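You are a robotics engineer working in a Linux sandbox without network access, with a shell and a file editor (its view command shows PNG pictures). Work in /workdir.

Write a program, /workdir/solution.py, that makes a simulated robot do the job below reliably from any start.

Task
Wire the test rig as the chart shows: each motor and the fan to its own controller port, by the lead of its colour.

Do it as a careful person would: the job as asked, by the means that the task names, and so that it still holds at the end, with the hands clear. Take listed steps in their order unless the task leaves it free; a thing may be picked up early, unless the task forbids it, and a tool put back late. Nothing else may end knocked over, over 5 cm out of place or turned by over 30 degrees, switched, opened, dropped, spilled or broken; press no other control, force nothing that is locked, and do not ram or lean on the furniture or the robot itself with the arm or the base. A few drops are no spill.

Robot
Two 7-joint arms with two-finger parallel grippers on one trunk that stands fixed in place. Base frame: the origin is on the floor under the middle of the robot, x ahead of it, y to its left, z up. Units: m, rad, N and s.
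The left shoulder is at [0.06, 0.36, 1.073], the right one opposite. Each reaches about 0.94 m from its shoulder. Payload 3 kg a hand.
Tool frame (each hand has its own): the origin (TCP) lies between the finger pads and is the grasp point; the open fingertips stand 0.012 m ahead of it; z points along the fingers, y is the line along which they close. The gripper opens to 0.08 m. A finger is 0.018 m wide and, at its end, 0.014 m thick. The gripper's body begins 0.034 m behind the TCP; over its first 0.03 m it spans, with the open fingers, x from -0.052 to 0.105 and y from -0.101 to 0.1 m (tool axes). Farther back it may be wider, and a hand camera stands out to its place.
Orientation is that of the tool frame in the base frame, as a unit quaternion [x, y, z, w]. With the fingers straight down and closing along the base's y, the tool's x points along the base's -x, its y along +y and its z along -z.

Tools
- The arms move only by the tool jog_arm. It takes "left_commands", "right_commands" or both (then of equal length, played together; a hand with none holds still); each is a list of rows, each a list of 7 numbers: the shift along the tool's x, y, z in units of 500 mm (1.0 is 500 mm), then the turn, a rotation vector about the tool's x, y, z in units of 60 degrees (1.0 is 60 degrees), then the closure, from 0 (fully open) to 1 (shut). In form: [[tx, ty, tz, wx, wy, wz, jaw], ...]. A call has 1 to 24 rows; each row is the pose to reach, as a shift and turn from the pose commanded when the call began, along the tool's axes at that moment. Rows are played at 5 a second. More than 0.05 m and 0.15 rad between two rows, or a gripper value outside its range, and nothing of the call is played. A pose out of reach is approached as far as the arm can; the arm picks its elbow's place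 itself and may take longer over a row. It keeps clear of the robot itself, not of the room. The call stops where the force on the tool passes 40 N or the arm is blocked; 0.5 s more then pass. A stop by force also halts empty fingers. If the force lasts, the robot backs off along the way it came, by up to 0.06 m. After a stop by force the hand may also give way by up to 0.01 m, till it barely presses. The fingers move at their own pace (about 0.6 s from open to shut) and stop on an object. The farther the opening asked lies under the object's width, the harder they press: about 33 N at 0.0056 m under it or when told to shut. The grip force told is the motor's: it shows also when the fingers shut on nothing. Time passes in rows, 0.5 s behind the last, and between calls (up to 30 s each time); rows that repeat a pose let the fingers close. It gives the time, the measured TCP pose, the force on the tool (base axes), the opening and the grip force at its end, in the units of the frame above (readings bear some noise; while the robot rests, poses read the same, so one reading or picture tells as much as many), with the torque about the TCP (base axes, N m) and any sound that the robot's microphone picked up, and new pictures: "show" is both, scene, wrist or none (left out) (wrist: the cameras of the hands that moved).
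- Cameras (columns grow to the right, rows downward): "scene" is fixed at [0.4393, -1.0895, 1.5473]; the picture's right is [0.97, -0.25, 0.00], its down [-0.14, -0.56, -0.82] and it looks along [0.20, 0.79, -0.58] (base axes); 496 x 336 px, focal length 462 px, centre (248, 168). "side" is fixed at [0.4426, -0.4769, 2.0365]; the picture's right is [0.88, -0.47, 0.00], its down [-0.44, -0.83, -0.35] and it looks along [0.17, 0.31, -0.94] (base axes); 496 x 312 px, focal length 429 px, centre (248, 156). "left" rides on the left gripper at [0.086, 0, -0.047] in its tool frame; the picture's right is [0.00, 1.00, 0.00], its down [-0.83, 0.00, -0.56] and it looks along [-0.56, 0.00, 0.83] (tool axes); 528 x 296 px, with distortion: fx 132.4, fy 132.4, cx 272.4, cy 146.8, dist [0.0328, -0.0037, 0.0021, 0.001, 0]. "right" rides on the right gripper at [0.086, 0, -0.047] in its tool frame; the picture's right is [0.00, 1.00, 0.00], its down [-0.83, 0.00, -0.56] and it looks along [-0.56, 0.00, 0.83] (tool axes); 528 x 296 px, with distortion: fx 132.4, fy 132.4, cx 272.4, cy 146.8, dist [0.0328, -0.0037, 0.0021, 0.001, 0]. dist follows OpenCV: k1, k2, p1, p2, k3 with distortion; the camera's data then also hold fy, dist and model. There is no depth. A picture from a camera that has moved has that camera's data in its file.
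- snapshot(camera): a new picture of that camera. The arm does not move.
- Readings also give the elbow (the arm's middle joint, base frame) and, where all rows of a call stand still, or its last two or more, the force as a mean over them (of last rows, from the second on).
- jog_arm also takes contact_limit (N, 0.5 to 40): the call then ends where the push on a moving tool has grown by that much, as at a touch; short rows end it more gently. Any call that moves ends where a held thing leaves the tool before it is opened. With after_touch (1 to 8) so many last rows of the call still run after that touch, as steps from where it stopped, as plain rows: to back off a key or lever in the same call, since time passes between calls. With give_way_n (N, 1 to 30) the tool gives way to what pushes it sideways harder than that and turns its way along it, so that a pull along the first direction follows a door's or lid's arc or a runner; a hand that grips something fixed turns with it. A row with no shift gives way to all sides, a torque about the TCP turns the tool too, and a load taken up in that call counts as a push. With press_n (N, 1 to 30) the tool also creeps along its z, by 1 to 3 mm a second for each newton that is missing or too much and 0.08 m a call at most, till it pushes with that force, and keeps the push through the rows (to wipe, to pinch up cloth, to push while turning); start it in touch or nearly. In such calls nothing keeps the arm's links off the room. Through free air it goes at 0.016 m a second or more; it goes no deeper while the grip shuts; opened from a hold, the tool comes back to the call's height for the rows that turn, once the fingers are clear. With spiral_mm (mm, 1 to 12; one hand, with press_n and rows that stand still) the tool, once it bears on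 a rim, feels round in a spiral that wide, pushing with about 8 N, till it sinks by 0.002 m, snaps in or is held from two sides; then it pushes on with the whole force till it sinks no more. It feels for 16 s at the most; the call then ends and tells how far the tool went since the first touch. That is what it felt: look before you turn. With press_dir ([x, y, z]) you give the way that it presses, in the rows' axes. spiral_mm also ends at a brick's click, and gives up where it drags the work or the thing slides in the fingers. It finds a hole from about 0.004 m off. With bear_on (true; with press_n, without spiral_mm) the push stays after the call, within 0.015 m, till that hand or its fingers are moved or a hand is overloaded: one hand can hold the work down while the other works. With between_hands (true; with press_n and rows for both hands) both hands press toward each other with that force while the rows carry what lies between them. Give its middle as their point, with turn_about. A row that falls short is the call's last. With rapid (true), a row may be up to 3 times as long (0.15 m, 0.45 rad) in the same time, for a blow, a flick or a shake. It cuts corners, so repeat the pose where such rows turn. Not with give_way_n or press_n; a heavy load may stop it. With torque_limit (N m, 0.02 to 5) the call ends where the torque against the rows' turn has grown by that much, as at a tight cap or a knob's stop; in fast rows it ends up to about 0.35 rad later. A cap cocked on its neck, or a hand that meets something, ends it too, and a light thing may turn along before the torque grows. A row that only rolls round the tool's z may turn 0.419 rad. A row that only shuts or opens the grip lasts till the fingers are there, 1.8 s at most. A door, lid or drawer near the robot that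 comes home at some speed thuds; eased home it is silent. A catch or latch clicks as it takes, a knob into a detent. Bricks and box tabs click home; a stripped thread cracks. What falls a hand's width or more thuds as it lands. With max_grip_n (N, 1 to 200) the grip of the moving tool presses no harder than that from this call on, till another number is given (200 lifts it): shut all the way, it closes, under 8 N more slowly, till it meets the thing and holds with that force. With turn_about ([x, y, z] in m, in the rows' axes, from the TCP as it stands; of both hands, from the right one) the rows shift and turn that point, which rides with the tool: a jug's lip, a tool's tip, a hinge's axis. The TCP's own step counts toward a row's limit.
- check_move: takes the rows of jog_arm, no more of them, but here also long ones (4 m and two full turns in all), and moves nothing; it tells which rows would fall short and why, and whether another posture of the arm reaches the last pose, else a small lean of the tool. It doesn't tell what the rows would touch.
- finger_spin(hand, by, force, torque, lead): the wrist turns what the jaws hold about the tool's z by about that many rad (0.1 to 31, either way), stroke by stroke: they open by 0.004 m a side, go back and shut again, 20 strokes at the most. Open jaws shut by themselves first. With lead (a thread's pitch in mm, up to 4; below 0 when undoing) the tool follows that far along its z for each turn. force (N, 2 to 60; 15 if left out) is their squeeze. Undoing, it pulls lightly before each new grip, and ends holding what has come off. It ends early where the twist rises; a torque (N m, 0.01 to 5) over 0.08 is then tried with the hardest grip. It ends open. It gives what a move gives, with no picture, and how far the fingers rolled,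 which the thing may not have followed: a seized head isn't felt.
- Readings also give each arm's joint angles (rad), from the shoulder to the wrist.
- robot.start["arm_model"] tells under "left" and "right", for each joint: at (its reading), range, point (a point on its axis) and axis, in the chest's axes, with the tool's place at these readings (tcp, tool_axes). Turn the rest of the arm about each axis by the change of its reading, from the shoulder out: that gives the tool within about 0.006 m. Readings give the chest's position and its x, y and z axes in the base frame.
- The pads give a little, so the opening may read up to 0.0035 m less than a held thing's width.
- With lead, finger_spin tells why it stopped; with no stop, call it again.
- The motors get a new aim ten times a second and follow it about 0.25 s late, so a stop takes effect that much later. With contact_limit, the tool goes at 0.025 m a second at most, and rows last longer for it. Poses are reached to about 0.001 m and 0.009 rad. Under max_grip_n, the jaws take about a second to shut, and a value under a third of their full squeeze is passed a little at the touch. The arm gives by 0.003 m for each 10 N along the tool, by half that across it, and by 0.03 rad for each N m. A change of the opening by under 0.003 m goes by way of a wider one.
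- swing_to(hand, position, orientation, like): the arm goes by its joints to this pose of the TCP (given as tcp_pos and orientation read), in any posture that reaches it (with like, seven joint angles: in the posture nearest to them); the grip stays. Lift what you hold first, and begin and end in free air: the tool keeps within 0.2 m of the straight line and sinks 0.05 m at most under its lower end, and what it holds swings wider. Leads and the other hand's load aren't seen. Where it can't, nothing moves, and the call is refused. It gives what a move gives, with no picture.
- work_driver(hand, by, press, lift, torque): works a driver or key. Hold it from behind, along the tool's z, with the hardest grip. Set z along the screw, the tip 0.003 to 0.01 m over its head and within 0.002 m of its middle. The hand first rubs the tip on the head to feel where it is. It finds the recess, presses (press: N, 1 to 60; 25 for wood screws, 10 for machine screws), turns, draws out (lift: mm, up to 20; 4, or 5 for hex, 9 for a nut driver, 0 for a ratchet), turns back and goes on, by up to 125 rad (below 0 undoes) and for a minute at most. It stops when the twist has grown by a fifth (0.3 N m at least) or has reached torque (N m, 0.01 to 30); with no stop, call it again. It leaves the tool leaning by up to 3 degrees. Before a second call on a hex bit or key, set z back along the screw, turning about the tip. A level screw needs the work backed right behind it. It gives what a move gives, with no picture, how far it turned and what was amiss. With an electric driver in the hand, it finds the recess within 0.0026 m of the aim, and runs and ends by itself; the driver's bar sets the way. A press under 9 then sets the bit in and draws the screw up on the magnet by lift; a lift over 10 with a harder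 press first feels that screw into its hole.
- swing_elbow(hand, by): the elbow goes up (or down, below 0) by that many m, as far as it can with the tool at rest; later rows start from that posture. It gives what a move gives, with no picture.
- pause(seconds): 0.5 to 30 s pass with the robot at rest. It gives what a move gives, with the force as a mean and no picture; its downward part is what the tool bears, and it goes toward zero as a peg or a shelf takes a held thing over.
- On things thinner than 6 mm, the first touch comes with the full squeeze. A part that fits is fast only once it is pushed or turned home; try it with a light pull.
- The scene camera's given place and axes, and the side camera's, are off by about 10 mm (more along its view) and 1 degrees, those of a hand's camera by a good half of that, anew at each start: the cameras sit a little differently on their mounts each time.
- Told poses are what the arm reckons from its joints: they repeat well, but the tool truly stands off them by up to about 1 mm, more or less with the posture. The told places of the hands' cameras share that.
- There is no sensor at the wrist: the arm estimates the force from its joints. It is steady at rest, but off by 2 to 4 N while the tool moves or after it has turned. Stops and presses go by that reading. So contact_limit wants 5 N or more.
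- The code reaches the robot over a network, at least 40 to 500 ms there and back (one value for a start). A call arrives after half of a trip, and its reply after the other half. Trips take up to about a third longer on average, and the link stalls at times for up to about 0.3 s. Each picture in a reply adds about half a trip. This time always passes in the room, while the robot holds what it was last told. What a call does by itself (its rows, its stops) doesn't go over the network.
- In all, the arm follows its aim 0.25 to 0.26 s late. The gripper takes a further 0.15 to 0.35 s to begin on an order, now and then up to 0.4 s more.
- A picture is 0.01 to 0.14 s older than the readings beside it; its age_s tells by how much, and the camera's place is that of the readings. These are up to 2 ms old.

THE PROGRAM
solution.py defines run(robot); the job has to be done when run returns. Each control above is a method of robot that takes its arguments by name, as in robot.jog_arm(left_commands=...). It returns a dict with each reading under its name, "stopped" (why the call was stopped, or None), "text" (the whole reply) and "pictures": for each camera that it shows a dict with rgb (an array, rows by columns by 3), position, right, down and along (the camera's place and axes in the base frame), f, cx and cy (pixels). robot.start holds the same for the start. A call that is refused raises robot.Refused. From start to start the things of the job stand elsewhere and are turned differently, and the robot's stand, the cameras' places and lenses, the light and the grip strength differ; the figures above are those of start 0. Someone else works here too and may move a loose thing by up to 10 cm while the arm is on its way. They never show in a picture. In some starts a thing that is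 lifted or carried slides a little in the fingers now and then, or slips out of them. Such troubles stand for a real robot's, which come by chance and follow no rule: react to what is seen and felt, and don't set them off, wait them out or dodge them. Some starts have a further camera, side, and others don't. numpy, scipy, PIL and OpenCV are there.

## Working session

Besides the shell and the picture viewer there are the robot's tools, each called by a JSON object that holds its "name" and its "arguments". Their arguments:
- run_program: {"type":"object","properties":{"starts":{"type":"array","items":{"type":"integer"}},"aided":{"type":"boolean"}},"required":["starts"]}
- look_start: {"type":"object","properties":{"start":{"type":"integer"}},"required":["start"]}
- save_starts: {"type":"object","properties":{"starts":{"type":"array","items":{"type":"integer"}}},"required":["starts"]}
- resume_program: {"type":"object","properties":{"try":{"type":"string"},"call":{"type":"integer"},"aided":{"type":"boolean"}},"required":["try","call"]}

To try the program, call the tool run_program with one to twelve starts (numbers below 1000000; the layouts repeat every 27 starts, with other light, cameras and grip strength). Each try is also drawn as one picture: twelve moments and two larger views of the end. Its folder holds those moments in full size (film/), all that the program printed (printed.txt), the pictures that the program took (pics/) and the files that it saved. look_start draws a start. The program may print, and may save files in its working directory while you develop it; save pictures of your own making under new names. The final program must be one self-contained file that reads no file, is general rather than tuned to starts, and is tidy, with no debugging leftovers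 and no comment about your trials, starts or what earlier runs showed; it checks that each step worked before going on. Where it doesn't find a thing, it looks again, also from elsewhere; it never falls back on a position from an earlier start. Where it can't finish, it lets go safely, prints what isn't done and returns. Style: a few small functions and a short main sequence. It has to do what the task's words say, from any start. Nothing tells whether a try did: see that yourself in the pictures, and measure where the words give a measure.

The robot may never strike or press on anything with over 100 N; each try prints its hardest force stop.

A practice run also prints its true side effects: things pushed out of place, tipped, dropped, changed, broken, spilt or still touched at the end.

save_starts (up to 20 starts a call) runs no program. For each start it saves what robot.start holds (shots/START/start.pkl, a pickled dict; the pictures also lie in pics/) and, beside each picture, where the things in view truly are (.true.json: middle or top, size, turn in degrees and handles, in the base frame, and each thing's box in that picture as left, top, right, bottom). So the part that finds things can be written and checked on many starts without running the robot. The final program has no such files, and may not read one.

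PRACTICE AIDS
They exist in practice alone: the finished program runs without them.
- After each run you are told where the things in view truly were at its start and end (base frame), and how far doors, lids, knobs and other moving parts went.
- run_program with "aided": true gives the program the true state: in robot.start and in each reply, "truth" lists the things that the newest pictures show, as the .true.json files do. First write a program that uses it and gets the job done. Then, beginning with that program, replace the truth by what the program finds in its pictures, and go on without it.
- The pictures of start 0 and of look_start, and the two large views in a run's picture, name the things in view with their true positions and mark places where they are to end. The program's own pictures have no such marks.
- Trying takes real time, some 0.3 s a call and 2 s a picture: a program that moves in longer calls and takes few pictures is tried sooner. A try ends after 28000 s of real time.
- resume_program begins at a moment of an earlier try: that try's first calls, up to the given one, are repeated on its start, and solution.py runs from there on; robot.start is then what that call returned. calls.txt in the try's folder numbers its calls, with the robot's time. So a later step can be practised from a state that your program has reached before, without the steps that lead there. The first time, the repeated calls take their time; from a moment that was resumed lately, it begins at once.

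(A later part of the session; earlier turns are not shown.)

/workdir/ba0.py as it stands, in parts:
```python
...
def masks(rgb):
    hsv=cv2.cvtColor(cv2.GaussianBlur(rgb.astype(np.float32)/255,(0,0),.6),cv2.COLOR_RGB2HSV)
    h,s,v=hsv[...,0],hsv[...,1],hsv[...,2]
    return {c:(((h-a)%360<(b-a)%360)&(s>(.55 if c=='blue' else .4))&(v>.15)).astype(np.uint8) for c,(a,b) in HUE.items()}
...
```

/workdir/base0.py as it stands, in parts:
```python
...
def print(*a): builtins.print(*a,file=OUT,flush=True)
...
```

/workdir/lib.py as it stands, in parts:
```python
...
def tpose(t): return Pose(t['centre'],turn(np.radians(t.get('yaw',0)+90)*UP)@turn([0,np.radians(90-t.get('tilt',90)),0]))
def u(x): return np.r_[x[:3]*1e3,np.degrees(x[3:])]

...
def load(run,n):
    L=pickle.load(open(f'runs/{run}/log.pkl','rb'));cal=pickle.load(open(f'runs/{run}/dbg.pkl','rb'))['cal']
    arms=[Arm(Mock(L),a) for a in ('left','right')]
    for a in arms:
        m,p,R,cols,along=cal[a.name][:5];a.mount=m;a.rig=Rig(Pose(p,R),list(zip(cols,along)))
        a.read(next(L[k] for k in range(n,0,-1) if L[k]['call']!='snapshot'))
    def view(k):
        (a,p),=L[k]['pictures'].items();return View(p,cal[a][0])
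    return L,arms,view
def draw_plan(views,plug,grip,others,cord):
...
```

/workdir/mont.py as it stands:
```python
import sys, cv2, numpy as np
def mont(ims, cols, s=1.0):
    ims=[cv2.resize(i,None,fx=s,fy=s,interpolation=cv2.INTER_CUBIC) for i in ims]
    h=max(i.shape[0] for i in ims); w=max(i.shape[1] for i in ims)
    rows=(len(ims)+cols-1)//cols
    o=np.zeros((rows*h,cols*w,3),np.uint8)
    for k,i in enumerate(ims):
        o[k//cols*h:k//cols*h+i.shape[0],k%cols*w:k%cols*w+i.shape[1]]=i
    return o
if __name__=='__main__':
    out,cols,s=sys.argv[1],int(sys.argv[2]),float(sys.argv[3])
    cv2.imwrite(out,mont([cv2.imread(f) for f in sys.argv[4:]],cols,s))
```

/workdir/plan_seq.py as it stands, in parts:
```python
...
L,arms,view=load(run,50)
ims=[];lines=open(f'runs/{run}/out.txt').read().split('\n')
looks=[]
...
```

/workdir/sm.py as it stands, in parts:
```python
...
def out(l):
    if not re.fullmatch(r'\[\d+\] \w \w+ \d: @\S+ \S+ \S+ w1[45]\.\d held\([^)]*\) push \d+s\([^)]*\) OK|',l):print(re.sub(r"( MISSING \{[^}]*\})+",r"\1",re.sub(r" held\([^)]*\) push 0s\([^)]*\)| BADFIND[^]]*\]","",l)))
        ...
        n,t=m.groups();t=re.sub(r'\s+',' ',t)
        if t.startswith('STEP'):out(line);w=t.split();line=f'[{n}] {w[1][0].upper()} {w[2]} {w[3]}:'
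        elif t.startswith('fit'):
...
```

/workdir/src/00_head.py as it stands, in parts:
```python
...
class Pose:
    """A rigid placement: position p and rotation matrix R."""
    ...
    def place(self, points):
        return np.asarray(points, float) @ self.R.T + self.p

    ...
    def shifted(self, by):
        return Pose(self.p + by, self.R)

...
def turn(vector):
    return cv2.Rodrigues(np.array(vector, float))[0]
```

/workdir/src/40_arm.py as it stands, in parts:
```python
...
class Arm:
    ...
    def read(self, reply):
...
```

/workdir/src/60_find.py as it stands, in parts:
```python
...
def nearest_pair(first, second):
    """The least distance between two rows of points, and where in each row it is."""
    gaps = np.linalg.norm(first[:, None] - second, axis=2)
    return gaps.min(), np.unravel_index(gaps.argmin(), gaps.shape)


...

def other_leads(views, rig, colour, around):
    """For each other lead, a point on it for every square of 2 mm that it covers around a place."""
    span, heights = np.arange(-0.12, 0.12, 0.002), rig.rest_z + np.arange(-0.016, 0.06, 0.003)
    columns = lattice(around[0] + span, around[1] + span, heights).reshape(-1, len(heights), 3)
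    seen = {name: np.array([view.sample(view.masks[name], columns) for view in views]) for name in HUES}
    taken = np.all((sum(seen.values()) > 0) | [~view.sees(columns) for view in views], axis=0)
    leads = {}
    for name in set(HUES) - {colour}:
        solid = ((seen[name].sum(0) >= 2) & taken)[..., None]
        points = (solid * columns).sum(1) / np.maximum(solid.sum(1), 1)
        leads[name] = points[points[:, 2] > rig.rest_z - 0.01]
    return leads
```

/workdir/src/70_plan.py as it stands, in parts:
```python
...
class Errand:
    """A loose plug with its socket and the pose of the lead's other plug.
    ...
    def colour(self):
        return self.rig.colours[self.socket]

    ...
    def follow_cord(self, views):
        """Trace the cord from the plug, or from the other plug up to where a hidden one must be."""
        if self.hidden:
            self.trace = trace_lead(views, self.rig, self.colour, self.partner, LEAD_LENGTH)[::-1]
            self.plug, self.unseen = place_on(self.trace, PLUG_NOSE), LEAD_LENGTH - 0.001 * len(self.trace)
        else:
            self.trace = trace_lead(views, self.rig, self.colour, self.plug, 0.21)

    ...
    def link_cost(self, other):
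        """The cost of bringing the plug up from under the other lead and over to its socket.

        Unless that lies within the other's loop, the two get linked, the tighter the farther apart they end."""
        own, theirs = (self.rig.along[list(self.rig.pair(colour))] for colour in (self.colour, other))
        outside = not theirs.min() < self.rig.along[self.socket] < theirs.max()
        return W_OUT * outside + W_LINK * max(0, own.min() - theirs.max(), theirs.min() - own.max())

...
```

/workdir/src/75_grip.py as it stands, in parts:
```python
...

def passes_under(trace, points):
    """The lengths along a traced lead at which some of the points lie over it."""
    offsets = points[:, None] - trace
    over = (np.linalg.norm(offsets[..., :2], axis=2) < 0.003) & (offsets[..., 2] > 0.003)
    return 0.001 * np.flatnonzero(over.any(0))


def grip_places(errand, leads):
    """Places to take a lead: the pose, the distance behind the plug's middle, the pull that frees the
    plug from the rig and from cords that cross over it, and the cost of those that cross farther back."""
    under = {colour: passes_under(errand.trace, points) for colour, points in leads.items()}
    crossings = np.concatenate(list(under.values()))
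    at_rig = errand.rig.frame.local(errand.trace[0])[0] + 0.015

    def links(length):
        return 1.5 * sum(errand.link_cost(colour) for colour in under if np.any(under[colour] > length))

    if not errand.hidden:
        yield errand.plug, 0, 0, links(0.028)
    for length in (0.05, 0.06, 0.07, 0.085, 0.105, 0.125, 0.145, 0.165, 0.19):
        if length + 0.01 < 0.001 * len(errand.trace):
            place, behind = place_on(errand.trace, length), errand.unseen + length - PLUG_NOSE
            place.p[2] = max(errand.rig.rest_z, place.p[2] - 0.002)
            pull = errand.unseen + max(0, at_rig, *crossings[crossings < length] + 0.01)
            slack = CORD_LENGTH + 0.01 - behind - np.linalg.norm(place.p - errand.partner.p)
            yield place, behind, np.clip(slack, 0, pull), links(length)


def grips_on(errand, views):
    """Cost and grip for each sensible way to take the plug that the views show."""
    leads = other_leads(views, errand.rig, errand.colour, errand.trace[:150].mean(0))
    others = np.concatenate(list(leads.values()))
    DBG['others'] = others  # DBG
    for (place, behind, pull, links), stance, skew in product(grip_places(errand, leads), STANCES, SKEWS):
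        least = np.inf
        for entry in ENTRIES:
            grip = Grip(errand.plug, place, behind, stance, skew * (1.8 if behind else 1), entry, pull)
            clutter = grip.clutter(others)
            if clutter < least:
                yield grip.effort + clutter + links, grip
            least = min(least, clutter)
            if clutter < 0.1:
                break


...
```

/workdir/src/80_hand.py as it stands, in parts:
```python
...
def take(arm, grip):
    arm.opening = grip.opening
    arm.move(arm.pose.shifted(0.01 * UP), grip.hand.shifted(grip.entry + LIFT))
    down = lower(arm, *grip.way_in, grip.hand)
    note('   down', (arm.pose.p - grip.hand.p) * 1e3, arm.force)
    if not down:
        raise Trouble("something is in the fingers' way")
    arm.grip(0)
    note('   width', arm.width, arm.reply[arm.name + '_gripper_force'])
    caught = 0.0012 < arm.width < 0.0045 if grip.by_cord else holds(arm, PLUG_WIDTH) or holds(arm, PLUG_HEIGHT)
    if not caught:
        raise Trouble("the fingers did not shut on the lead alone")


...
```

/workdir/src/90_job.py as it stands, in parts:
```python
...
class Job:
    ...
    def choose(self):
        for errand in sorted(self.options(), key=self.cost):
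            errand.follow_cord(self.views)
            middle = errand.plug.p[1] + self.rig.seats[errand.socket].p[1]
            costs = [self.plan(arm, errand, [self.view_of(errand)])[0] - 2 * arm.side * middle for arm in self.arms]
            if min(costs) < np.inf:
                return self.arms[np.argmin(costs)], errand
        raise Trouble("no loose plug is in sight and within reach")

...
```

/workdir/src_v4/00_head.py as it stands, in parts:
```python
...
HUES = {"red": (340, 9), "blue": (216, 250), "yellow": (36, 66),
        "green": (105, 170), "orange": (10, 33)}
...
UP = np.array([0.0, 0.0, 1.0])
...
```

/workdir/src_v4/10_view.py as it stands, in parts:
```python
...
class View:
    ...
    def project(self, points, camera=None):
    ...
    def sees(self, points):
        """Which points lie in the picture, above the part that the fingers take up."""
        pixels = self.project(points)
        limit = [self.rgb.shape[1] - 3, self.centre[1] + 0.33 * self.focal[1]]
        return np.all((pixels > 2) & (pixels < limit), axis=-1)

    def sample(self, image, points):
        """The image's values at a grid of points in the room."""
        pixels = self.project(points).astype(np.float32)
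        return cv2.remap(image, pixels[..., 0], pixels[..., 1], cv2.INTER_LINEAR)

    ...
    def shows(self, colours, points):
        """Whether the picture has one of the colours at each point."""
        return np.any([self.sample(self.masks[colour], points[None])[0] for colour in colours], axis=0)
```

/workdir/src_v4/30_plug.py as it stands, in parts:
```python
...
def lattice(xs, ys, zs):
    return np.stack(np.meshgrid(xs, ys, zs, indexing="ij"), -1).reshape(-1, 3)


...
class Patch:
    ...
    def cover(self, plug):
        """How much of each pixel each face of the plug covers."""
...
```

```bash
cd /workdir && sed -i 's/grip.by_cord/grip.behind/' src/80_hand.py && sed -i 's/return self.arms\[np.argmin(costs)\], errand/arm = self.arms[np.argmin(costs)]\n                return arm, replace(errand, rig=arm.rig)/' src/90_job.py && python - <<'E'
s=open('/workdir/sm.py').read()
s=s.replace("if t.startswith('STEP'):out(line);w=t.split();line=f'[{n}] {w[1][0].upper()} {w[2]} {w[3]}:'","if t.startswith(('STEP','CHECK')):out(line);w=t.split();line=f'[{n}] {w[1][0].upper()} {w[2]} {w[3]}:'+' check'*(w[0]=='CHECK')")
s=s.replace("OK|',l)","OK|.*: check w1[45]\\.\\d|',l)")
open('/workdir/sm.py','w').write(s)
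E
(python mr.py src t 43,79,99 & python mr.py src t 84,117,46; wait); cat m/t/{43,79,99,84,117,46}/res;  python sm.py ../m/t/{43,79,99,84,117,46} | cut -c1-200
```

```text
43 ok 18 0 5 2 74s 
79 FAIL 6 0 1 2 27s 
99 ok 12 0 1 0 40s 
84 FAIL 13 0 4 2 57s 
117 ok 17 3 3 0 64s 
46 ok 15 1 4 0 47s 
== ../m/t/43
[57] R green 5: ASIDE @0.690 -0.156 -18° c1.00 e0.00 k0.00 yaw-18 STAGE 0.625 -0.131 -3 w15.2
[107] R orange 9: @0.601 -0.297 -84° c7.98 e0.00 k0.00 yaw-84  w15.2 OK
[134] R green 8: @0.649 -0.247 -5° c0.15 e0.15 k0.00 yaw-5 entry[-25. 2.]  w15.2 OK
[188] R yellow 7: ASIDE @0.721 -0.106 -23° z0.7481 up-6.4 c3.37 e0.85 k1.52 yaw-117 cord-170 STAGE 0.715 -0.194 -11 w3.4
[212] R yellow 7: @0.762 -0.146 -10° c5.70 e0.27 k0.82 yaw-13 cord-30 entry[ -4. -20.] PULL[-2. 0.] STAGE 0.715 -0.163 -2 w3.4 <228:heard: pop >
[236] R orange 6: @0.743 -0.096 54° c2.27 e0.25 k0.32 yaw49 cord-50 STAGE 0.715 -0.195 10 w3.4 <249:heard: pop >
[259] R green 8: @0.732 -0.262 -43° c0.95 e0.20 k0.00 yaw-32  w15.2 OK
[285] R orange 6: @0.715 -0.190 25° c2.25 e0.55 k0.00 yaw31 cord-64 PULL[-69. -35.] STAGE 0.685 -0.195 4 w3.4
[309] R orange 6: @0.682 -0.174 48° c0.91 e0.00 k0.91 yaw48  w15.2 OK
[336] R yellow 4: @0.773 -0.027 6° c4.80 e0.19 k0.00 yaw3 cord-30 PULL[-13. -1.] STAGE 0.715 -0.029 1 w3.4
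[360] R yellow 4: @0.716 -0.029 2° z0.7482 up-6.7 c2.91 e0.00 k0.00 yaw2  w15.2 OK
[386] R yellow 7: @0.721 -0.170 -28° c2.91 e0.00 k0.00 yaw-28  w15.2 OK
[439] R blue 3: @0.668 -0.036 -59° c0.15 e0.15 k0.00 yaw-59 entry[-13. 21.]  w15.2 OK
[566] R orange 9: check w15.2 END 18
== ../m/t/79
[4] L red 2: ASIDE @0.635 0.112 -39° z0.7505 up0.3 c1.13 e0.00 k0.13 yaw-39 STAGE 0.625 0.013 -7 w15.2
[106] R yellow 7: ASIDE @0.745 -0.153 0° c1.00 e0.00 k0.00 yaw0 STAGE 0.625 -0.112 0 w15.2
[129] R blue 3: @0.723 0.011 -8° c2.90 e1.20 k0.00 yaw-81 cord-145 entry[-20. -3.] STAGE 0.715 -0.011 -1 w3.8 <141:heard: pop | taut> MISSING {0, 1, 2, 3, 4, 5, 6, 7, 8, 9}
Not wired: red, blue, yellow, green, orange (no loose plug is in sight and within reach). GAVE UP ['red', 'blue', 'yellow', 'green', 'orange'] no loose plug is in sight and within reach
== ../m/t/99
[4] R orange 6: @0.627 -0.197 -20° c0.44 e0.00 k0.44 yaw-20  w15.2 OK
[83] R green 8: @0.679 -0.188 -38° cov0.12 c1.96 e0.26 k0.00 yaw-38 cord-30 PULL[-31. 25.] STAGE 0.715 -0.213 -7 w3.4
[133] L blue 3: ASIDE @0.725 0.082 -24° c1.00 e0.00 k0.00 yaw-25 STAGE 0.640 0.023 -4 w15.2
[156] R yellow 7: @0.747 0.026 -12° c2.91 e0.00 k0.00 yaw-12  w15.2 OK
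[414] R orange 9: check w15.2 END 12
== ../m/t/84
[4] L blue 3: ASIDE @0.628 0.039 11° z0.7502 up0.9 c1.00 e0.00 k0.00 yaw11 STAGE 0.655 0.078 2 w16.0
[132] L blue 1: ASIDE @0.592 0.159 22° z0.7495 up9.1 c1.27 e0.27 k0.00 yaw24 cord-30 PULL[-39. -16.] STAGE 0.670 0.159 4 w3.4
[156] L blue 1: ASIDE @0.671 0.159 3° c1.73 e0.73 k0.00 yaw1 cord-84 PULL[-101. -1.] STAGE 0.715 0.235 0 w3.4
[181] L blue 3: ASIDE @0.660 0.075 -23° c1.00 e0.00 k0.00 yaw-23 STAGE 0.700 0.096 -4 w15.2
[204] L yellow 7: @0.695 0.131 8° c3.05 e0.00 k0.14 yaw8  w15.2 OK
[230] L yellow 4: @0.714 0.181 69° c3.19 e1.19 k0.30 yaw60 cord-124 entry[ 30. -18.] STAGE 0.715 0.051 13 w3.4 MISSING {3}
[271] L red 2: @0.693 0.281 36° w15.2 OK MISSING {3}
[313] L red 0: @0.628 0.371 78° w15.2 OK MISSING {3}
[347] L yellow 4: ASIDE @0.684 0.091 44° c3.27 e0.83 k1.44 yaw87 cord-124 entry[-35. 2.] STAGE 0.670 0.021 8 w3.4 <359:taut> <360:heard: pop > MISSING {0, 1, 2, 3, 4, 5, 6, 7, 8, 9}
Not wired: red, blue, yellow, green, orange (no loose plug is in sight and within reach). GAVE UP ['red', 'blue', 'yellow', 'green', 'orange'] no loose plug is in sight and within reach
== ../m/t/117
[30] R green 5: @0.755 -0.066 36° c0.40 e0.40 k0.00 yaw13  w15.2 OK
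[83] R orange 9: @0.748 -0.311 -37° c0.40 e0.40 k0.00 yaw-14  w15.2 OK
[109] L yellow 4: ASIDE @0.714 0.089 21° c3.75 e1.00 k1.76 yaw108 cord-170 entry[ 8. -24.] STAGE 0.655 0.220 4 <119:touch> w3.4
[133] R yellow 7: ASIDE @0.774 0.015 -8° TROUBLE the yellow plug cannot be gripped
[148] R yellow 7: ASIDE @0.774 0.015 -8° TROUBLE the yellow plug cannot be gripped
[163] L yellow 4: ASIDE @0.761 0.143 2° c1.00 e0.00 k0.00 yaw2 STAGE 0.685 0.230 0 w15.2
[187] R yellow 7: ASIDE @0.764 0.029 -19° c1.29 e0.20 k0.09 yaw-7 STAGE 0.625 -0.044 -3 w15.2
[210] L blue 1: @0.734 0.055 -19° c2.91 e0.00 k0.00 yaw-19  w15.2 OK
[263] L yellow 4: @0.648 0.182 35° c2.54 e0.84 k0.00 yaw62 cord-145 entry[-18. 9.] STAGE 0.715 0.066 6 w0.0 TROUBLE the fingers did not shut on the lead alone
[283] L yellow 4: @0.648 0.182 34° c1.55 e0.40 k0.40 yaw57  <293:touch> w15.2 OK
[363] R yellow 7: @0.698 -0.102 -23° cov0.08 c1.96 e0.26 k0.00 yaw-23 cord-30 PULL[-34. 14.] STAGE 0.715 -0.166 -4 w3.4
[387] R yellow 7: @0.712 -0.178 -38° z0.7490 up-8.4 c0.04 e0.00 k0.04 yaw-38  w15.2 OK
[513] R orange 9: check w15.2 END 17
== ../m/t/46
[4] L red 2: @0.773 0.270 24° c1.88 e0.18 k0.00 yaw24 cord-30 PULL[-10. -5.] STAGE 0.715 0.226 4 w3.4
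[54] L red 0: @0.717 0.348 59° c0.40 e0.40 k0.00 yaw36  w15.2 OK
[107] R green 5: @0.698 -0.091 29° c1.35 e0.12 k0.48 yaw29 entry[ 10. -17.]  <117:touch> dz6.0 TROUBLE something is in the fingers' way
[126] R green 5: @0.698 -0.091 29° c2.60 e0.15 k0.00 yaw29 cord-30 STAGE 0.715 -0.095 5 w3.4
[256] R yellow 7: @0.677 -0.065 -30° cov0.08 c1.95 e0.25 k0.00 yaw-34 cord-30 PULL[-29. 17.] STAGE 0.715 -0.115 -5 w3.4
[280] R yellow 7: @0.712 -0.125 -35° z0.7487 up-10.2 c0.02 e0.00 k0.02 yaw-35  w15.2 OK
[306] L blue 1: @0.679 0.122 -16° c1.87 e0.15 k0.02 yaw-16 cord-30 STAGE 0.715 0.176 -3 w3.4
[355] L blue 3: @0.650 0.008 -66° c0.12 e0.12 k0.00 yaw-66 entry[-18. -8.]  w15.2 OK
[483] R orange 9: check w15.2 END 15WARNING: Nan, Inf or huge value in QACC at DOF 113. The simulation is unstable. Time = 32.1020.

WARNING: Nan, Inf or huge value in QACC at DOF 0. The simulation is unstable. Time = 12.5980.
```

```bash
cd /workdir && cat > t_under.py <<'E'
# real logs: crossings found at each grip, drawn
exec(open('lib.py').read())
import re,os
note=lambda *a:0
ims=[]
for run in sys.argv[1:]:
    L,arms,view=load(run,50)
    o=open(f'runs/{run}/out.txt').read()
    for st in o.split('STEP ')[1:]:
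        m=re.search(r'\[(\d+)\] +fit \((\S+) (\S+) (\S+) yaw (\S+) up (\S+)\)',st)
        if not m: continue
        n=int(m[1]);x,y,z,a,up=map(float,m.groups()[1:]);name,col,sock=st.split()[:3]
        arm=arms[name=='right'];V=[view(k) for k in range(n-5,n+1) if L[k]['call']=='snapshot'][-3:]
        plug=Pose([x,y,z],turn(np.radians(a)*UP)@turn([0,-np.radians(up),0]))
        e=Errand(arm.rig,int(sock),plug,plug);e.follow_cord(V)
        leads=other_leads(V,arm.rig,col,e.trace[:150].mean(0))
        U={c[0]:(int(u.min()*1e3),int(u.max()*1e3),len(u)) for c,p in leads.items() for u in [passes_under(e.trace,p)] if len(u)}
        X={c[0] for c,p in leads.items() if len(p) and nearest_pair(p[:,:2],e.trace[:,:2])[0]<.004}
        if U or X:
            im=draw_plan(V,plug.shifted([-.03,0,0]),None,np.concatenate(list(leads.values()))[::3],e.trace[::10]);im=cv2.resize(im,None,fx=.52,fy=.52,interpolation=cv2.INTER_AREA)
            cv2.putText(im,f'{run[9:]}:{n} {col}',(3,14),0,.5,(0,0,0),2);cv2.putText(im,' '.join(f'{c}{u[0]}-{u[1]}' for c,u in U.items()),(3,222),0,.5,(0,255,255),2);ims.append(im)
print(len(ims));cv2.imwrite('v/a.png',mont(ims[:36],6))
E
python - <<'E'
def sub(f,a,b,n=1):
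    s=open(f).read(); assert s.count(a)>=1,(f,a); open(f,'w').write(s.replace(a,b,n))
sub('/workdir/src/60_find.py','''        leads[name] = points[points[:, 2] > rig.rest_z - 0.01]
''','''        found = points[:, 2] > rig.rest_z - 0.01
        crowd = cv2.blur(np.float32(found).reshape(len(span), -1), (9, 9)).ravel()
        leads[name] = points[found & (crowd > 0.1)]
''')
E
python t_under.py 012_start62 012_start41 012_start42
```

```text
31
```

View /workdir/v/a.png

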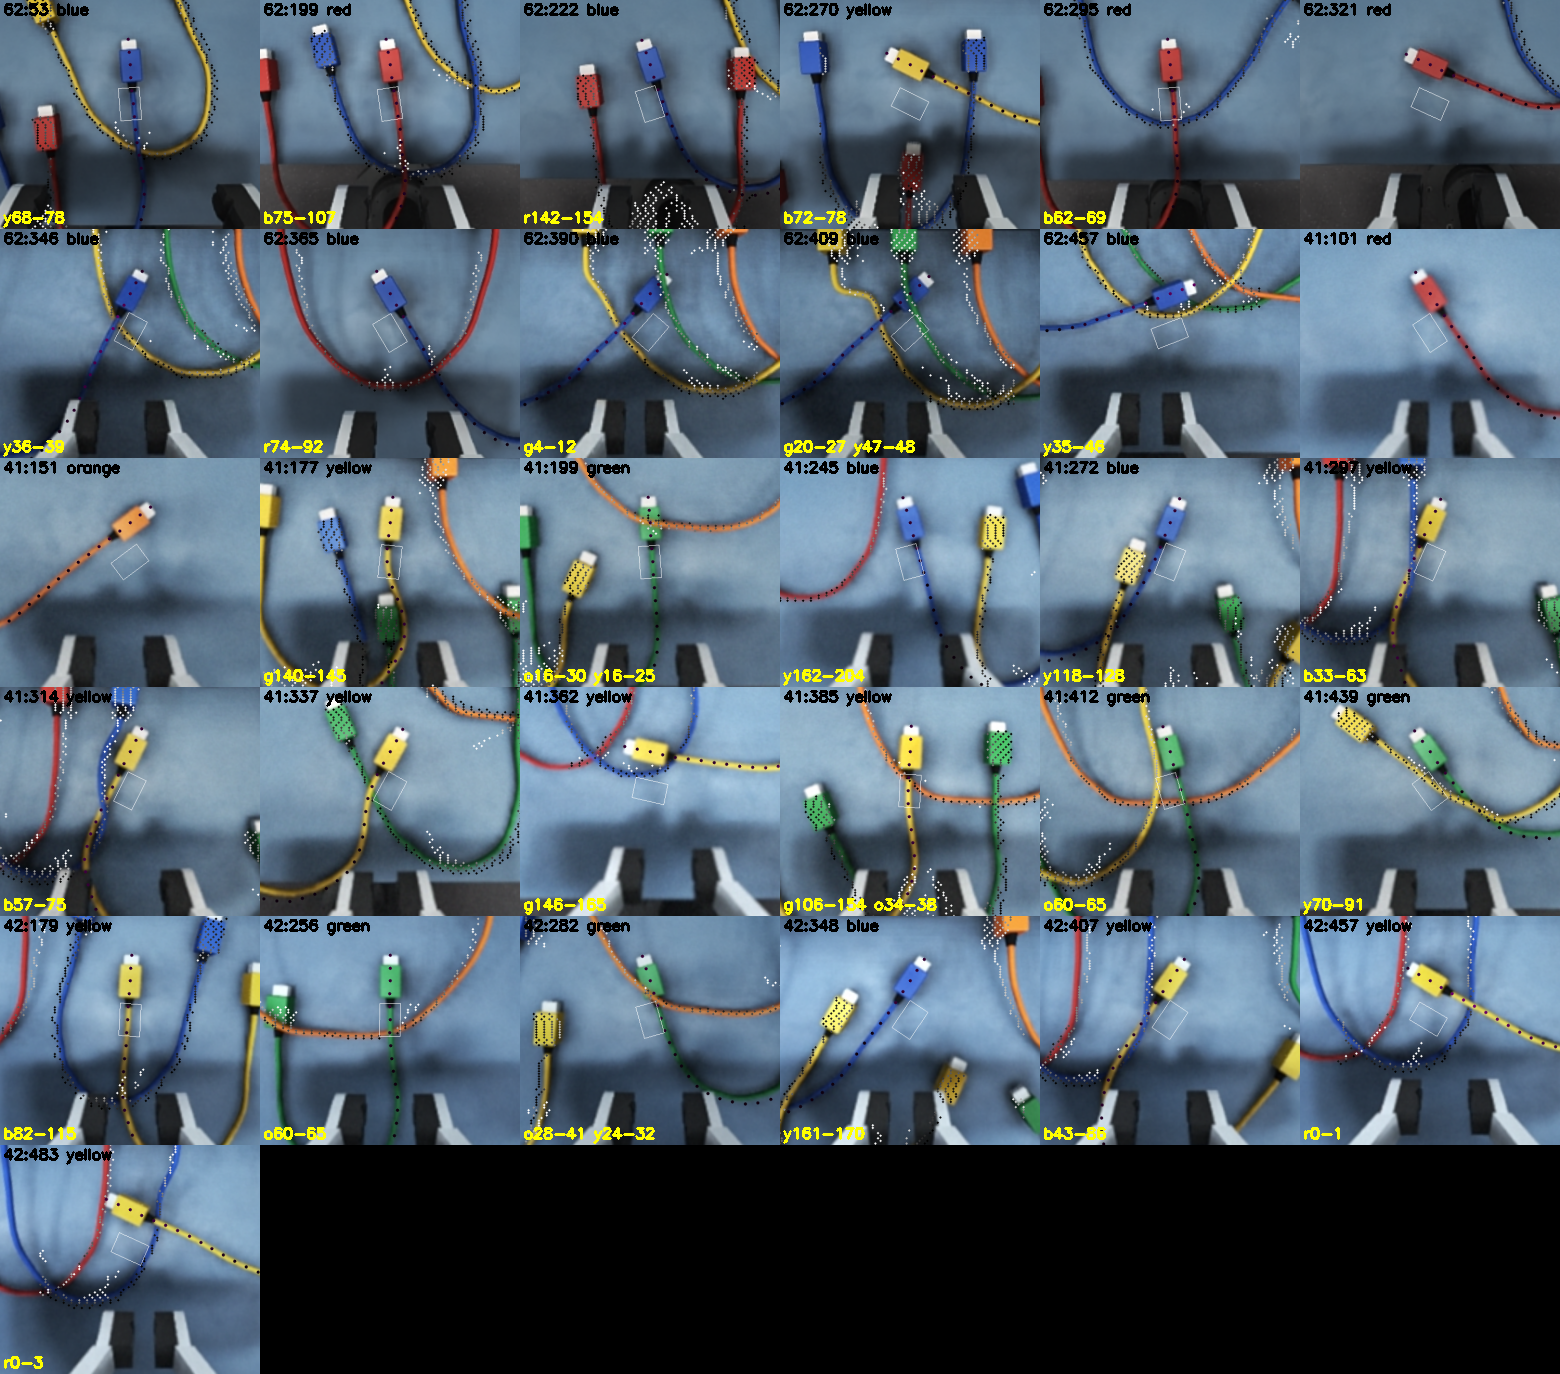

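```bash
cd /workdir && python - <<'E'
def sub(f,a,b,n=1):
    s=open(f).read(); assert s.count(a)>=1,(f,a); open(f,'w').write(s.replace(a,b,n))
f='/workdir/src/75_grip.py'
s=open(f).read();a=s.index('def passes_under');b=s.index('def grip_places')
s=s[:a]+s[b:]
s=s.replace('def grip_places(errand, leads):','def grip_places(errand, views):').replace('grip_places(errand, leads)','grip_places(errand, views)')
s=s.replace('under = {colour: passes_under(errand.trace, points) for colour, points in leads.items()}','under = {colour: passes_under(views, errand.trace, colour) for colour in HUES if colour != errand.colour}')
s=s.replace('''    leads = other_leads(views, errand.rig, errand.colour, errand.trace[:150].mean(0))
    others = np.concatenate(list(leads.values()))
''','''    others = other_leads(views, errand.rig, errand.colour, errand.trace[:150].mean(0))
''')
open(f,'w').write(s)
f='/workdir/src/60_find.py'
s=open(f).read();s=s[:s.index('def other_leads')]+'''def passes_under(views, trace, colour):
    """The lengths along a traced lead at which the lead of that colour hides it, as all close views agree."""
    in_view = np.array([view.sees(trace) for view in views])
    covered = np.uint8([view.shows([colour], trace) for view in views]) & in_view
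    covered = cv2.morphologyEx(covered, cv2.MORPH_OPEN, np.ones((1, 3)))
    agreed = (cv2.dilate(covered, np.ones((1, 41))) | ~in_view).all(0)
    return 0.001 * np.flatnonzero(covered.any(0) & agreed)


def other_leads(views, rig, colour, around):
    """Points on the other leads around a place, one for each square of 2 mm that they cover."""
    span, heights = np.arange(-0.12, 0.12, 0.002), rig.rest_z + np.arange(-0.016, 0.06, 0.003)
    columns = lattice(around[0] + span, around[1] + span, heights).reshape(-1, len(heights), 3)
    seen = np.array([[view.sample(view.masks[name], columns) for view in views] for name in HUES])
    taken = np.all(seen.any(0) | [~view.sees(columns) for view in views], axis=0)
    solid = (seen[[name != colour for name in HUES]].sum(1) >= 2) & taken
    points = np.einsum("lch,chk->lck", solid, columns)[solid.any(2)]
    points /= solid.sum(2, keepdims=True)[solid.any(2)]
    return points[points[:, 2] > rig.rest_z - 0.01]


''';open(f,'w').write(s)
f='/workdir/t_under.py'
sub(f,"for c,p in leads.items() for u in [passes_under(e.trace,p)] if len(u)}","for c in HUES if c!=col for u in [passes_under(V,e.trace,c)] if len(u)}")
sub(f,"X={c[0] for c,p in leads.items() if len(p) and nearest_pair(p[:,:2],e.trace[:,:2])[0]<.004}","X=len(leads) and nearest_pair(leads[:,:2],e.trace[:,:2])[0]<.004")
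sub(f,"np.concatenate(list(leads.values()))[::3]","leads[::3]")
sub(f,"leads=other_leads(V,","k0=int(re.findall(r'\\[(\\d+)\\] LOOK',o[:o.index(st)])[-1]);F=[view(k) for k in range(k0-4,k0+1) if L[k]['call']=='snapshot'][-2:]\n        leads=other_leads(V+[F[name=='right']],")
E
python t_under.py 012_start62 012_start41 012_start42
```

```text
34
```

View /workdir/v/a.png

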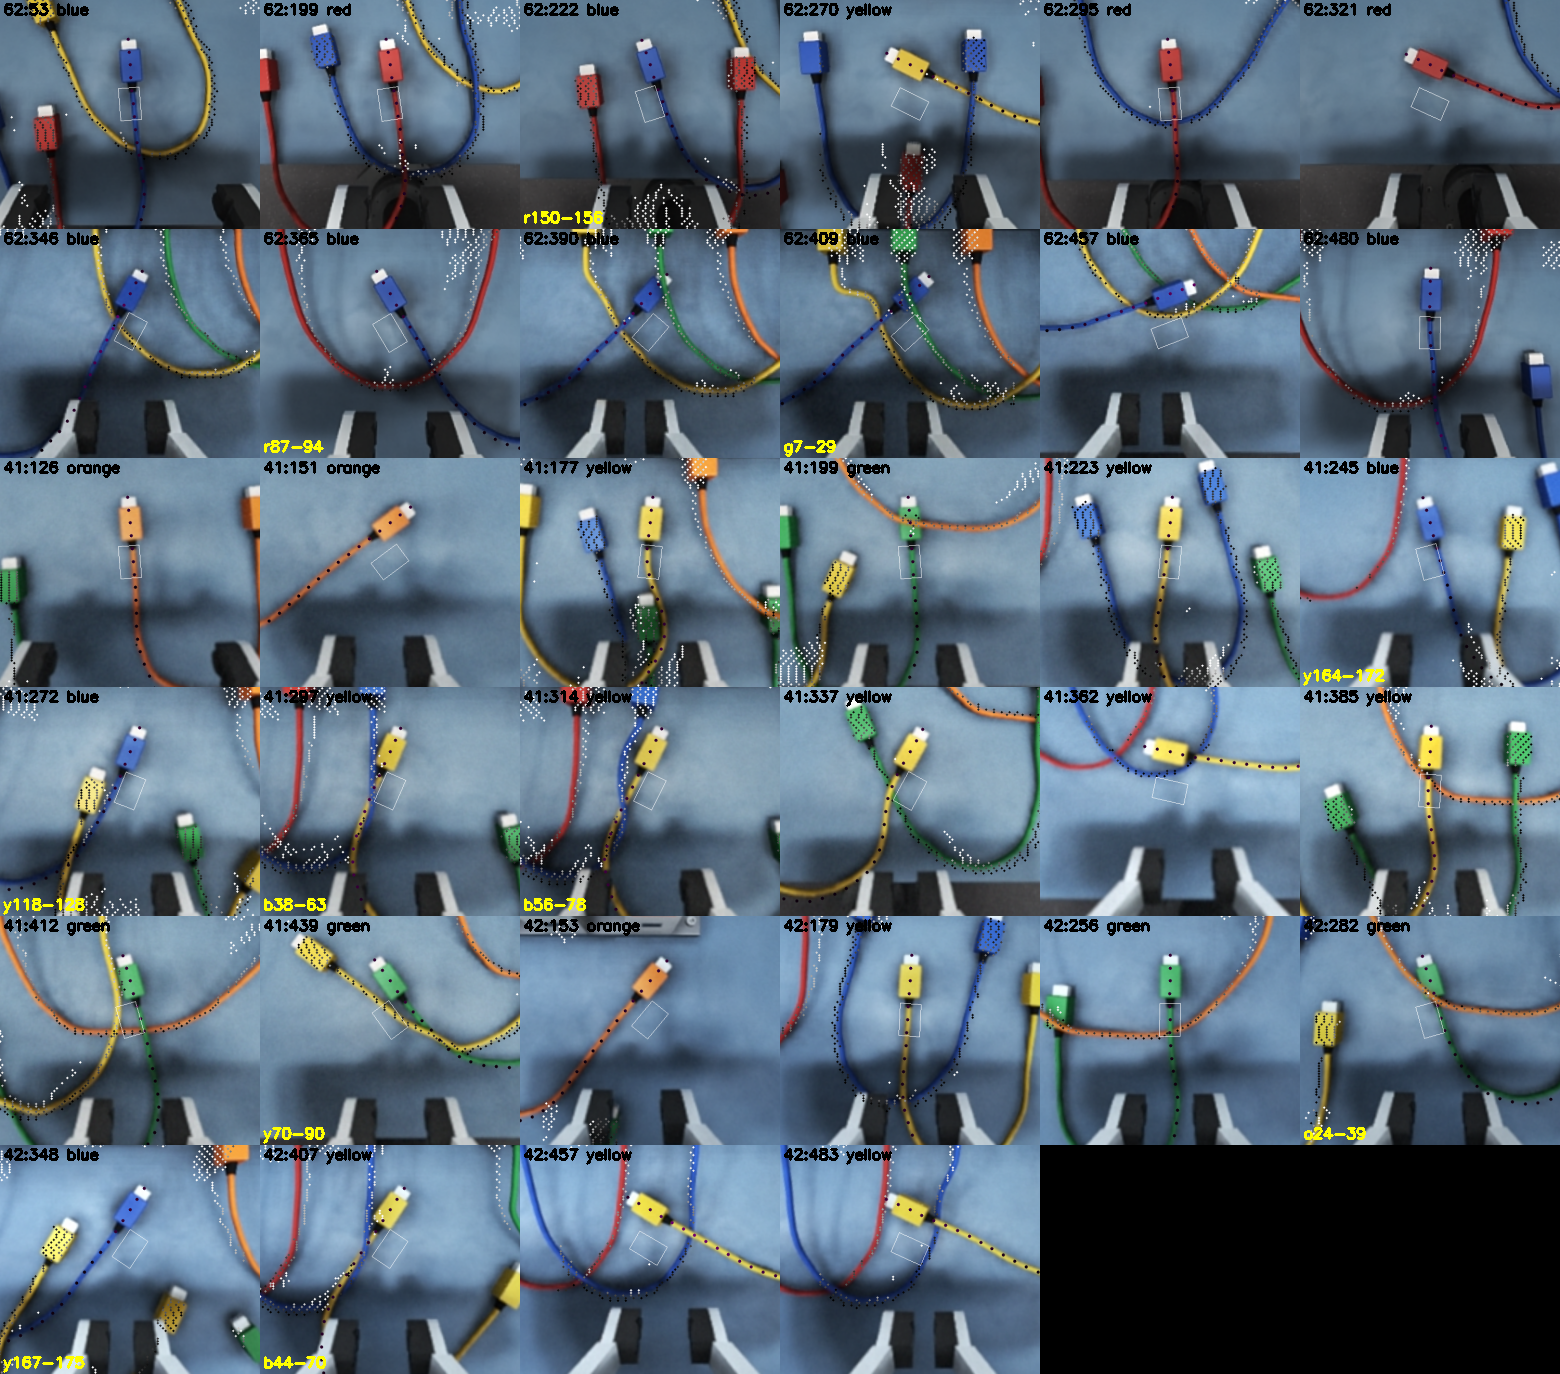

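```bash
cd /workdir && python - <<'E'
def sub(f,a,b,n=1):
    s=open(f).read(); assert s.count(a)>=1,(f,a); open(f,'w').write(s.replace(a,b,n))
f='/workdir/src/60_find.py'
s=open(f).read();a=s.index('def passes_under');b=s.index('def other_leads')
s=s[:a]+'''def passes_under(views, colour, trace):
    """The lengths along a traced lead at which the views agree that another one hides it, and that one's colour."""
    in_view = np.array([view.sees(trace) for view in views])
    covered = np.array([view.sample(view.others(colour) & (1 - view.masks[colour]), trace[None])[0] for view in views])
    covered = cv2.morphologyEx(covered & in_view, cv2.MORPH_OPEN, np.ones((1, 3)))
    agreed = covered.any(0) & (cv2.dilate(covered, np.ones((1, 41))) | ~in_view).all(0)
    shares = {name: sum(view.sample(cv2.blur(255.0 * view.masks[name], (11, 11)), trace[None])[0] for view in views)
              for name in HUES if name != colour}
    return {0.001 * k: max(shares, key=lambda name: shares[name][k]) for k in np.flatnonzero(agreed)}


'''+s[b:];open(f,'w').write(s.replace('255.0 * view.masks[name]','np.float32(view.masks[name])'))
f='/workdir/src/75_grip.py'
sub(f,'''    under = {colour: passes_under(views, errand.trace, colour) for colour in HUES if colour != errand.colour}
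    crossings = np.concatenate(list(under.values()))
''','''    under = passes_under(views, errand.colour, errand.trace)
''')
sub(f,"sum(errand.link_cost(colour) for colour in under if np.any(under[colour] > length))","sum(map(errand.link_cost, {colour for at, colour in under.items() if at > length}))")
sub(f,"*crossings[crossings < length] + 0.01)","*(at + 0.01 for at in under if at < length))")
f='/workdir/t_under.py'
sub(f,"for c in HUES if c!=col for u in [passes_under(V,e.trace,c)] if len(u)}","for P in [passes_under(V,col,e.trace)] for c in HUES if c!=col for u in [np.array([k for k in P if P[k]==c])] if len(u)}")
sub(f,"V+[F[name=='right']],","V,")
sub(f,"if U or X:","if U or X and not(col in('red','orange') and len(leads)<30):")
sub(f,"leads[::3]","[]")
E
python t_under.py 012_start62 012_start41 012_start42 011_start24 
```

```text
38
```

View /workdir/v/a.png

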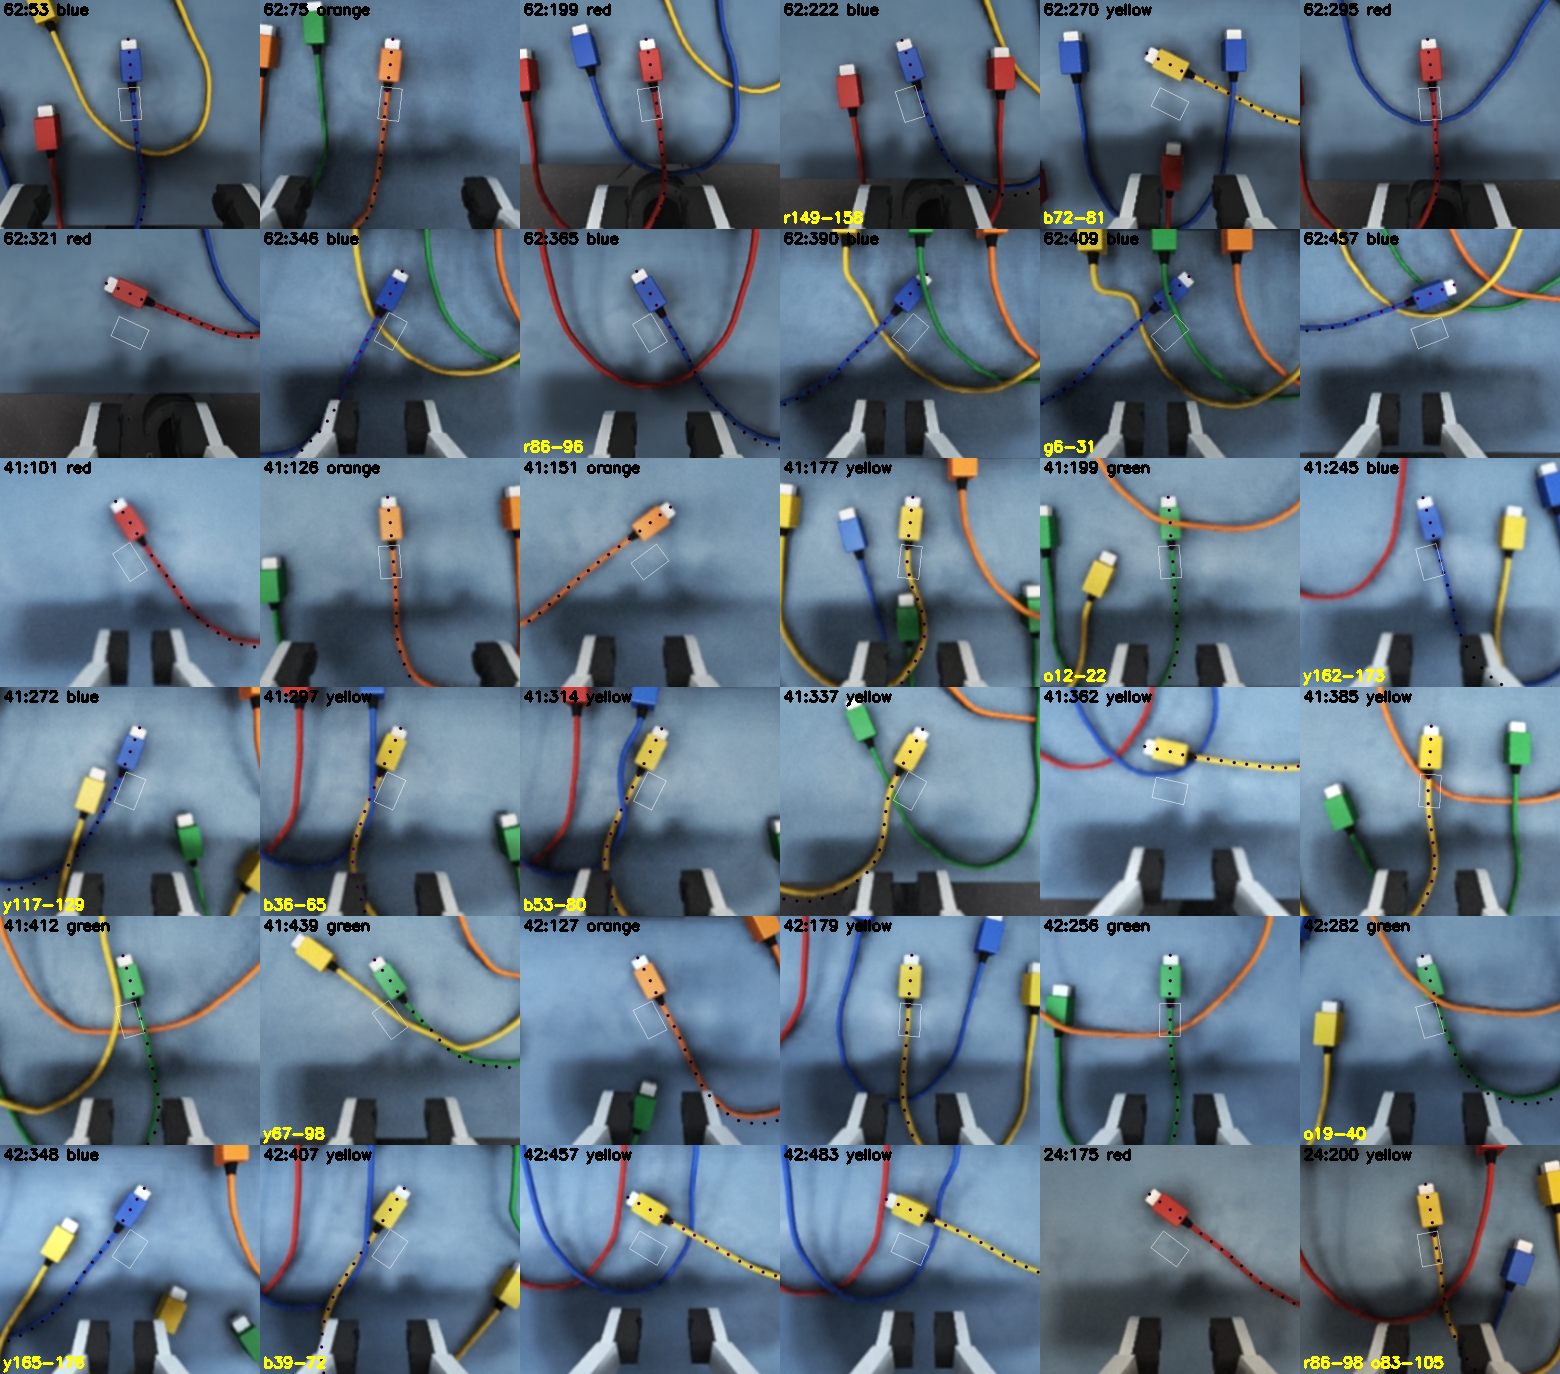

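```bash
cd /workdir && cat > t_hue.py <<'E'
exec(open('lib.py').read())
import os,re
note=lambda *a:0
res={}
for run in sorted(os.listdir('runs')):
    if run[:3]<'010' or not os.path.exists(f'runs/{run}/log.pkl'): continue
    L,arms,view=load(run,60)
    W={'left':[],'right':[]};H={};B={'left':[],'right':[]}
    for k,d in enumerate(L):
        if d['call']!='snapshot' or (k>42 and k%2): continue
        v=view(k);cam=list(d['pictures'])[0];rig=arms[cam=='right'].rig
        if k<42:
            P=rig.frame.place(np.concatenate([lattice([0],a+np.array([-.006,0,.006]),[.009]) for a in rig.along]))
            ok=v.sees(P)&(np.linalg.norm(P-v.camera.p,axis=1)<.17)
            W[cam]+=list(v.sample(v.rgb,P[None])[0][ok]);continue
        P=lattice(np.linspace(.6,.76,8),v.camera.p[1]+np.linspace(-.2,.2,12),[.74]);B[cam]+=list(v.sample(v.rgb,P[None])[0][v.sees(P)])
        for t in d.get('truth',[]):
            if t['name'].endswith('plug') and abs(t.get('tilt',90)-90)<8:
                for part,pts in(('top',lattice([-0.006,-0.002, 0.002,0.006], [-0.003, 0, 0.003], [0.0065])),('cord',lattice(np.linspace(-.026,-.034,5),[0],[0]))):
                    P=tpose(t).place(pts)
                    if v.sees(P).all() and np.linalg.norm(P[0]-v.camera.p)<(0.3 if part=='top' else .17):
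                        H.setdefault((cam,t['name'].split()[0],part),[]).append(np.median(v.sample(v.rgb,P[None])[0],0))
    res[run]=H,{c:np.median(W[c],0) for c in W},{c:np.median(B[c],0) for c in W}
pickle.dump(res,open('hue.pkl','wb'))
E
python t_hue.py; cat > t_hue2.py <<'E'
import pickle,numpy as np,cv2
np.set_printoptions(precision=2,suppress=True,linewidth=220)
R=pickle.load(open('/workdir/hue.pkl','rb'))
Ws=np.array([W[c]/W[c].mean() for H,W,B in R.values() for c in W]);Bs=np.array([B[c]/B[c].mean() for H,W,B in R.values() for c in W])
print(Ws.mean(0),Ws.std(0),Bs.mean(0),Bs.std(0))
for mode in('none','white','bench'):
  for part in('top','cord'):
    s=mode+' '+part
    for c in ('red','orange','yellow','green','blue'):
        lo=[];hi=[]
        for run,(H,W,B) in R.items():
            for cam in('left','right'):
                if len(H.get((cam,c,part),[]))>5:
                    A=np.array(H[cam,c,part]);g={'none':1,'white':W[cam].mean()/W[cam]*Ws.mean(0),'bench':B[cam].mean()/B[cam]*Bs.mean(0)}[mode]
                    hsv=cv2.cvtColor(np.float32(A*g)[None],cv2.COLOR_RGB2HSV)[0];ok=hsv[:,1]>.4
                    h=(hsv[:,0]+90)%360-90
                    h=(h-(abs(h-45)<20)*np.interp(A.max(1),[.9,1],[0,7]))[ok]
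                    if ok.sum()>5:lo.append(np.percentile(h,15));hi.append(np.percentile(h,85))
        s+=f'  {c[0]} %.0f/%.0f..%.0f/%.0f'%(min(lo),np.median(lo),np.median(hi),max(hi))
    print(s)
E
python t_hue2.py
```

```text
[1.   1.01 0.99] [0.03 0.01 0.04] [0.82 1.01 1.17] [0.03 0.01 0.04]
none top  r -7/2..2/5  o 17/24..27/32  y 41/47..50/56  g 77/132..133/140  b 217/221..223/228
none cord  r -6/-2..1/3  o 17/20..24/29  y 41/46..50/56  g 29/136..142/201  b 195/222..223/226
white top  r -6/2..2/4  o 17/24..27/31  y 39/47..50/55  g 68/132..133/136  b 217/221..223/226
white cord  r -5/-2..1/2  o 17/20..24/29  y 39/46..50/55  g 32/135..141/194  b 196/221..223/225
bench top  r -7/2..2/3  o 18/23..27/31  y 39/47..50/57  g 65/132..133/138  b 218/222..223/225
bench cord  r -4/-1..1/2  o 16/20..23/29  y 39/45..49/59  g 32/135..140/195  b 197/222..224/225
```

```bash
cd /workdir && python - <<'E'
exec(open('lib.py').read())
import re
L,arms,view=load('012_start42',50);o=open('runs/012_start42/out.txt').read()
m=re.search(r'\[(256)\] +fit \((\S+) (\S+) (\S+) yaw (\S+) up (\S+)\)',o);n=256;x,y,z,a,up=map(float,m.groups()[1:])
V=[view(k) for k in range(n-5,n+1) if L[k]['call']=='snapshot'][-3:]
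plug=Pose([x,y,z],turn(np.radians(a)*UP));e=Errand(arms[1].rig,8,plug,plug);e.follow_cord(V)
ims=[]
for v in V:
    print(''.join(map(str,v.sample(v.others('green')+2*v.masks['green'],e.trace[None])[0][40:90])))
    c=v.project(e.trace[60]).astype(int);im=cv2.resize((v.rgb[c[1]-30:c[1]+30,c[0]-40:c[0]+40,::-1]*255).astype(np.uint8),None,fx=6,fy=6,interpolation=cv2.INTER_NEAREST)
    for p in (v.project(e.trace[::3])-c+[40.5,30.5])*6:cv2.circle(im,p.astype(int),1,(0,0,0),-1)
    ims.append(im)
cv2.imwrite('v/a.png',mont(ims,3))
E
```

```text
22222222222222222222222222222222222222222222222222
22222222222222222222222322222222222222222222222222
22222222222222222222222222222222222222222222222222
```

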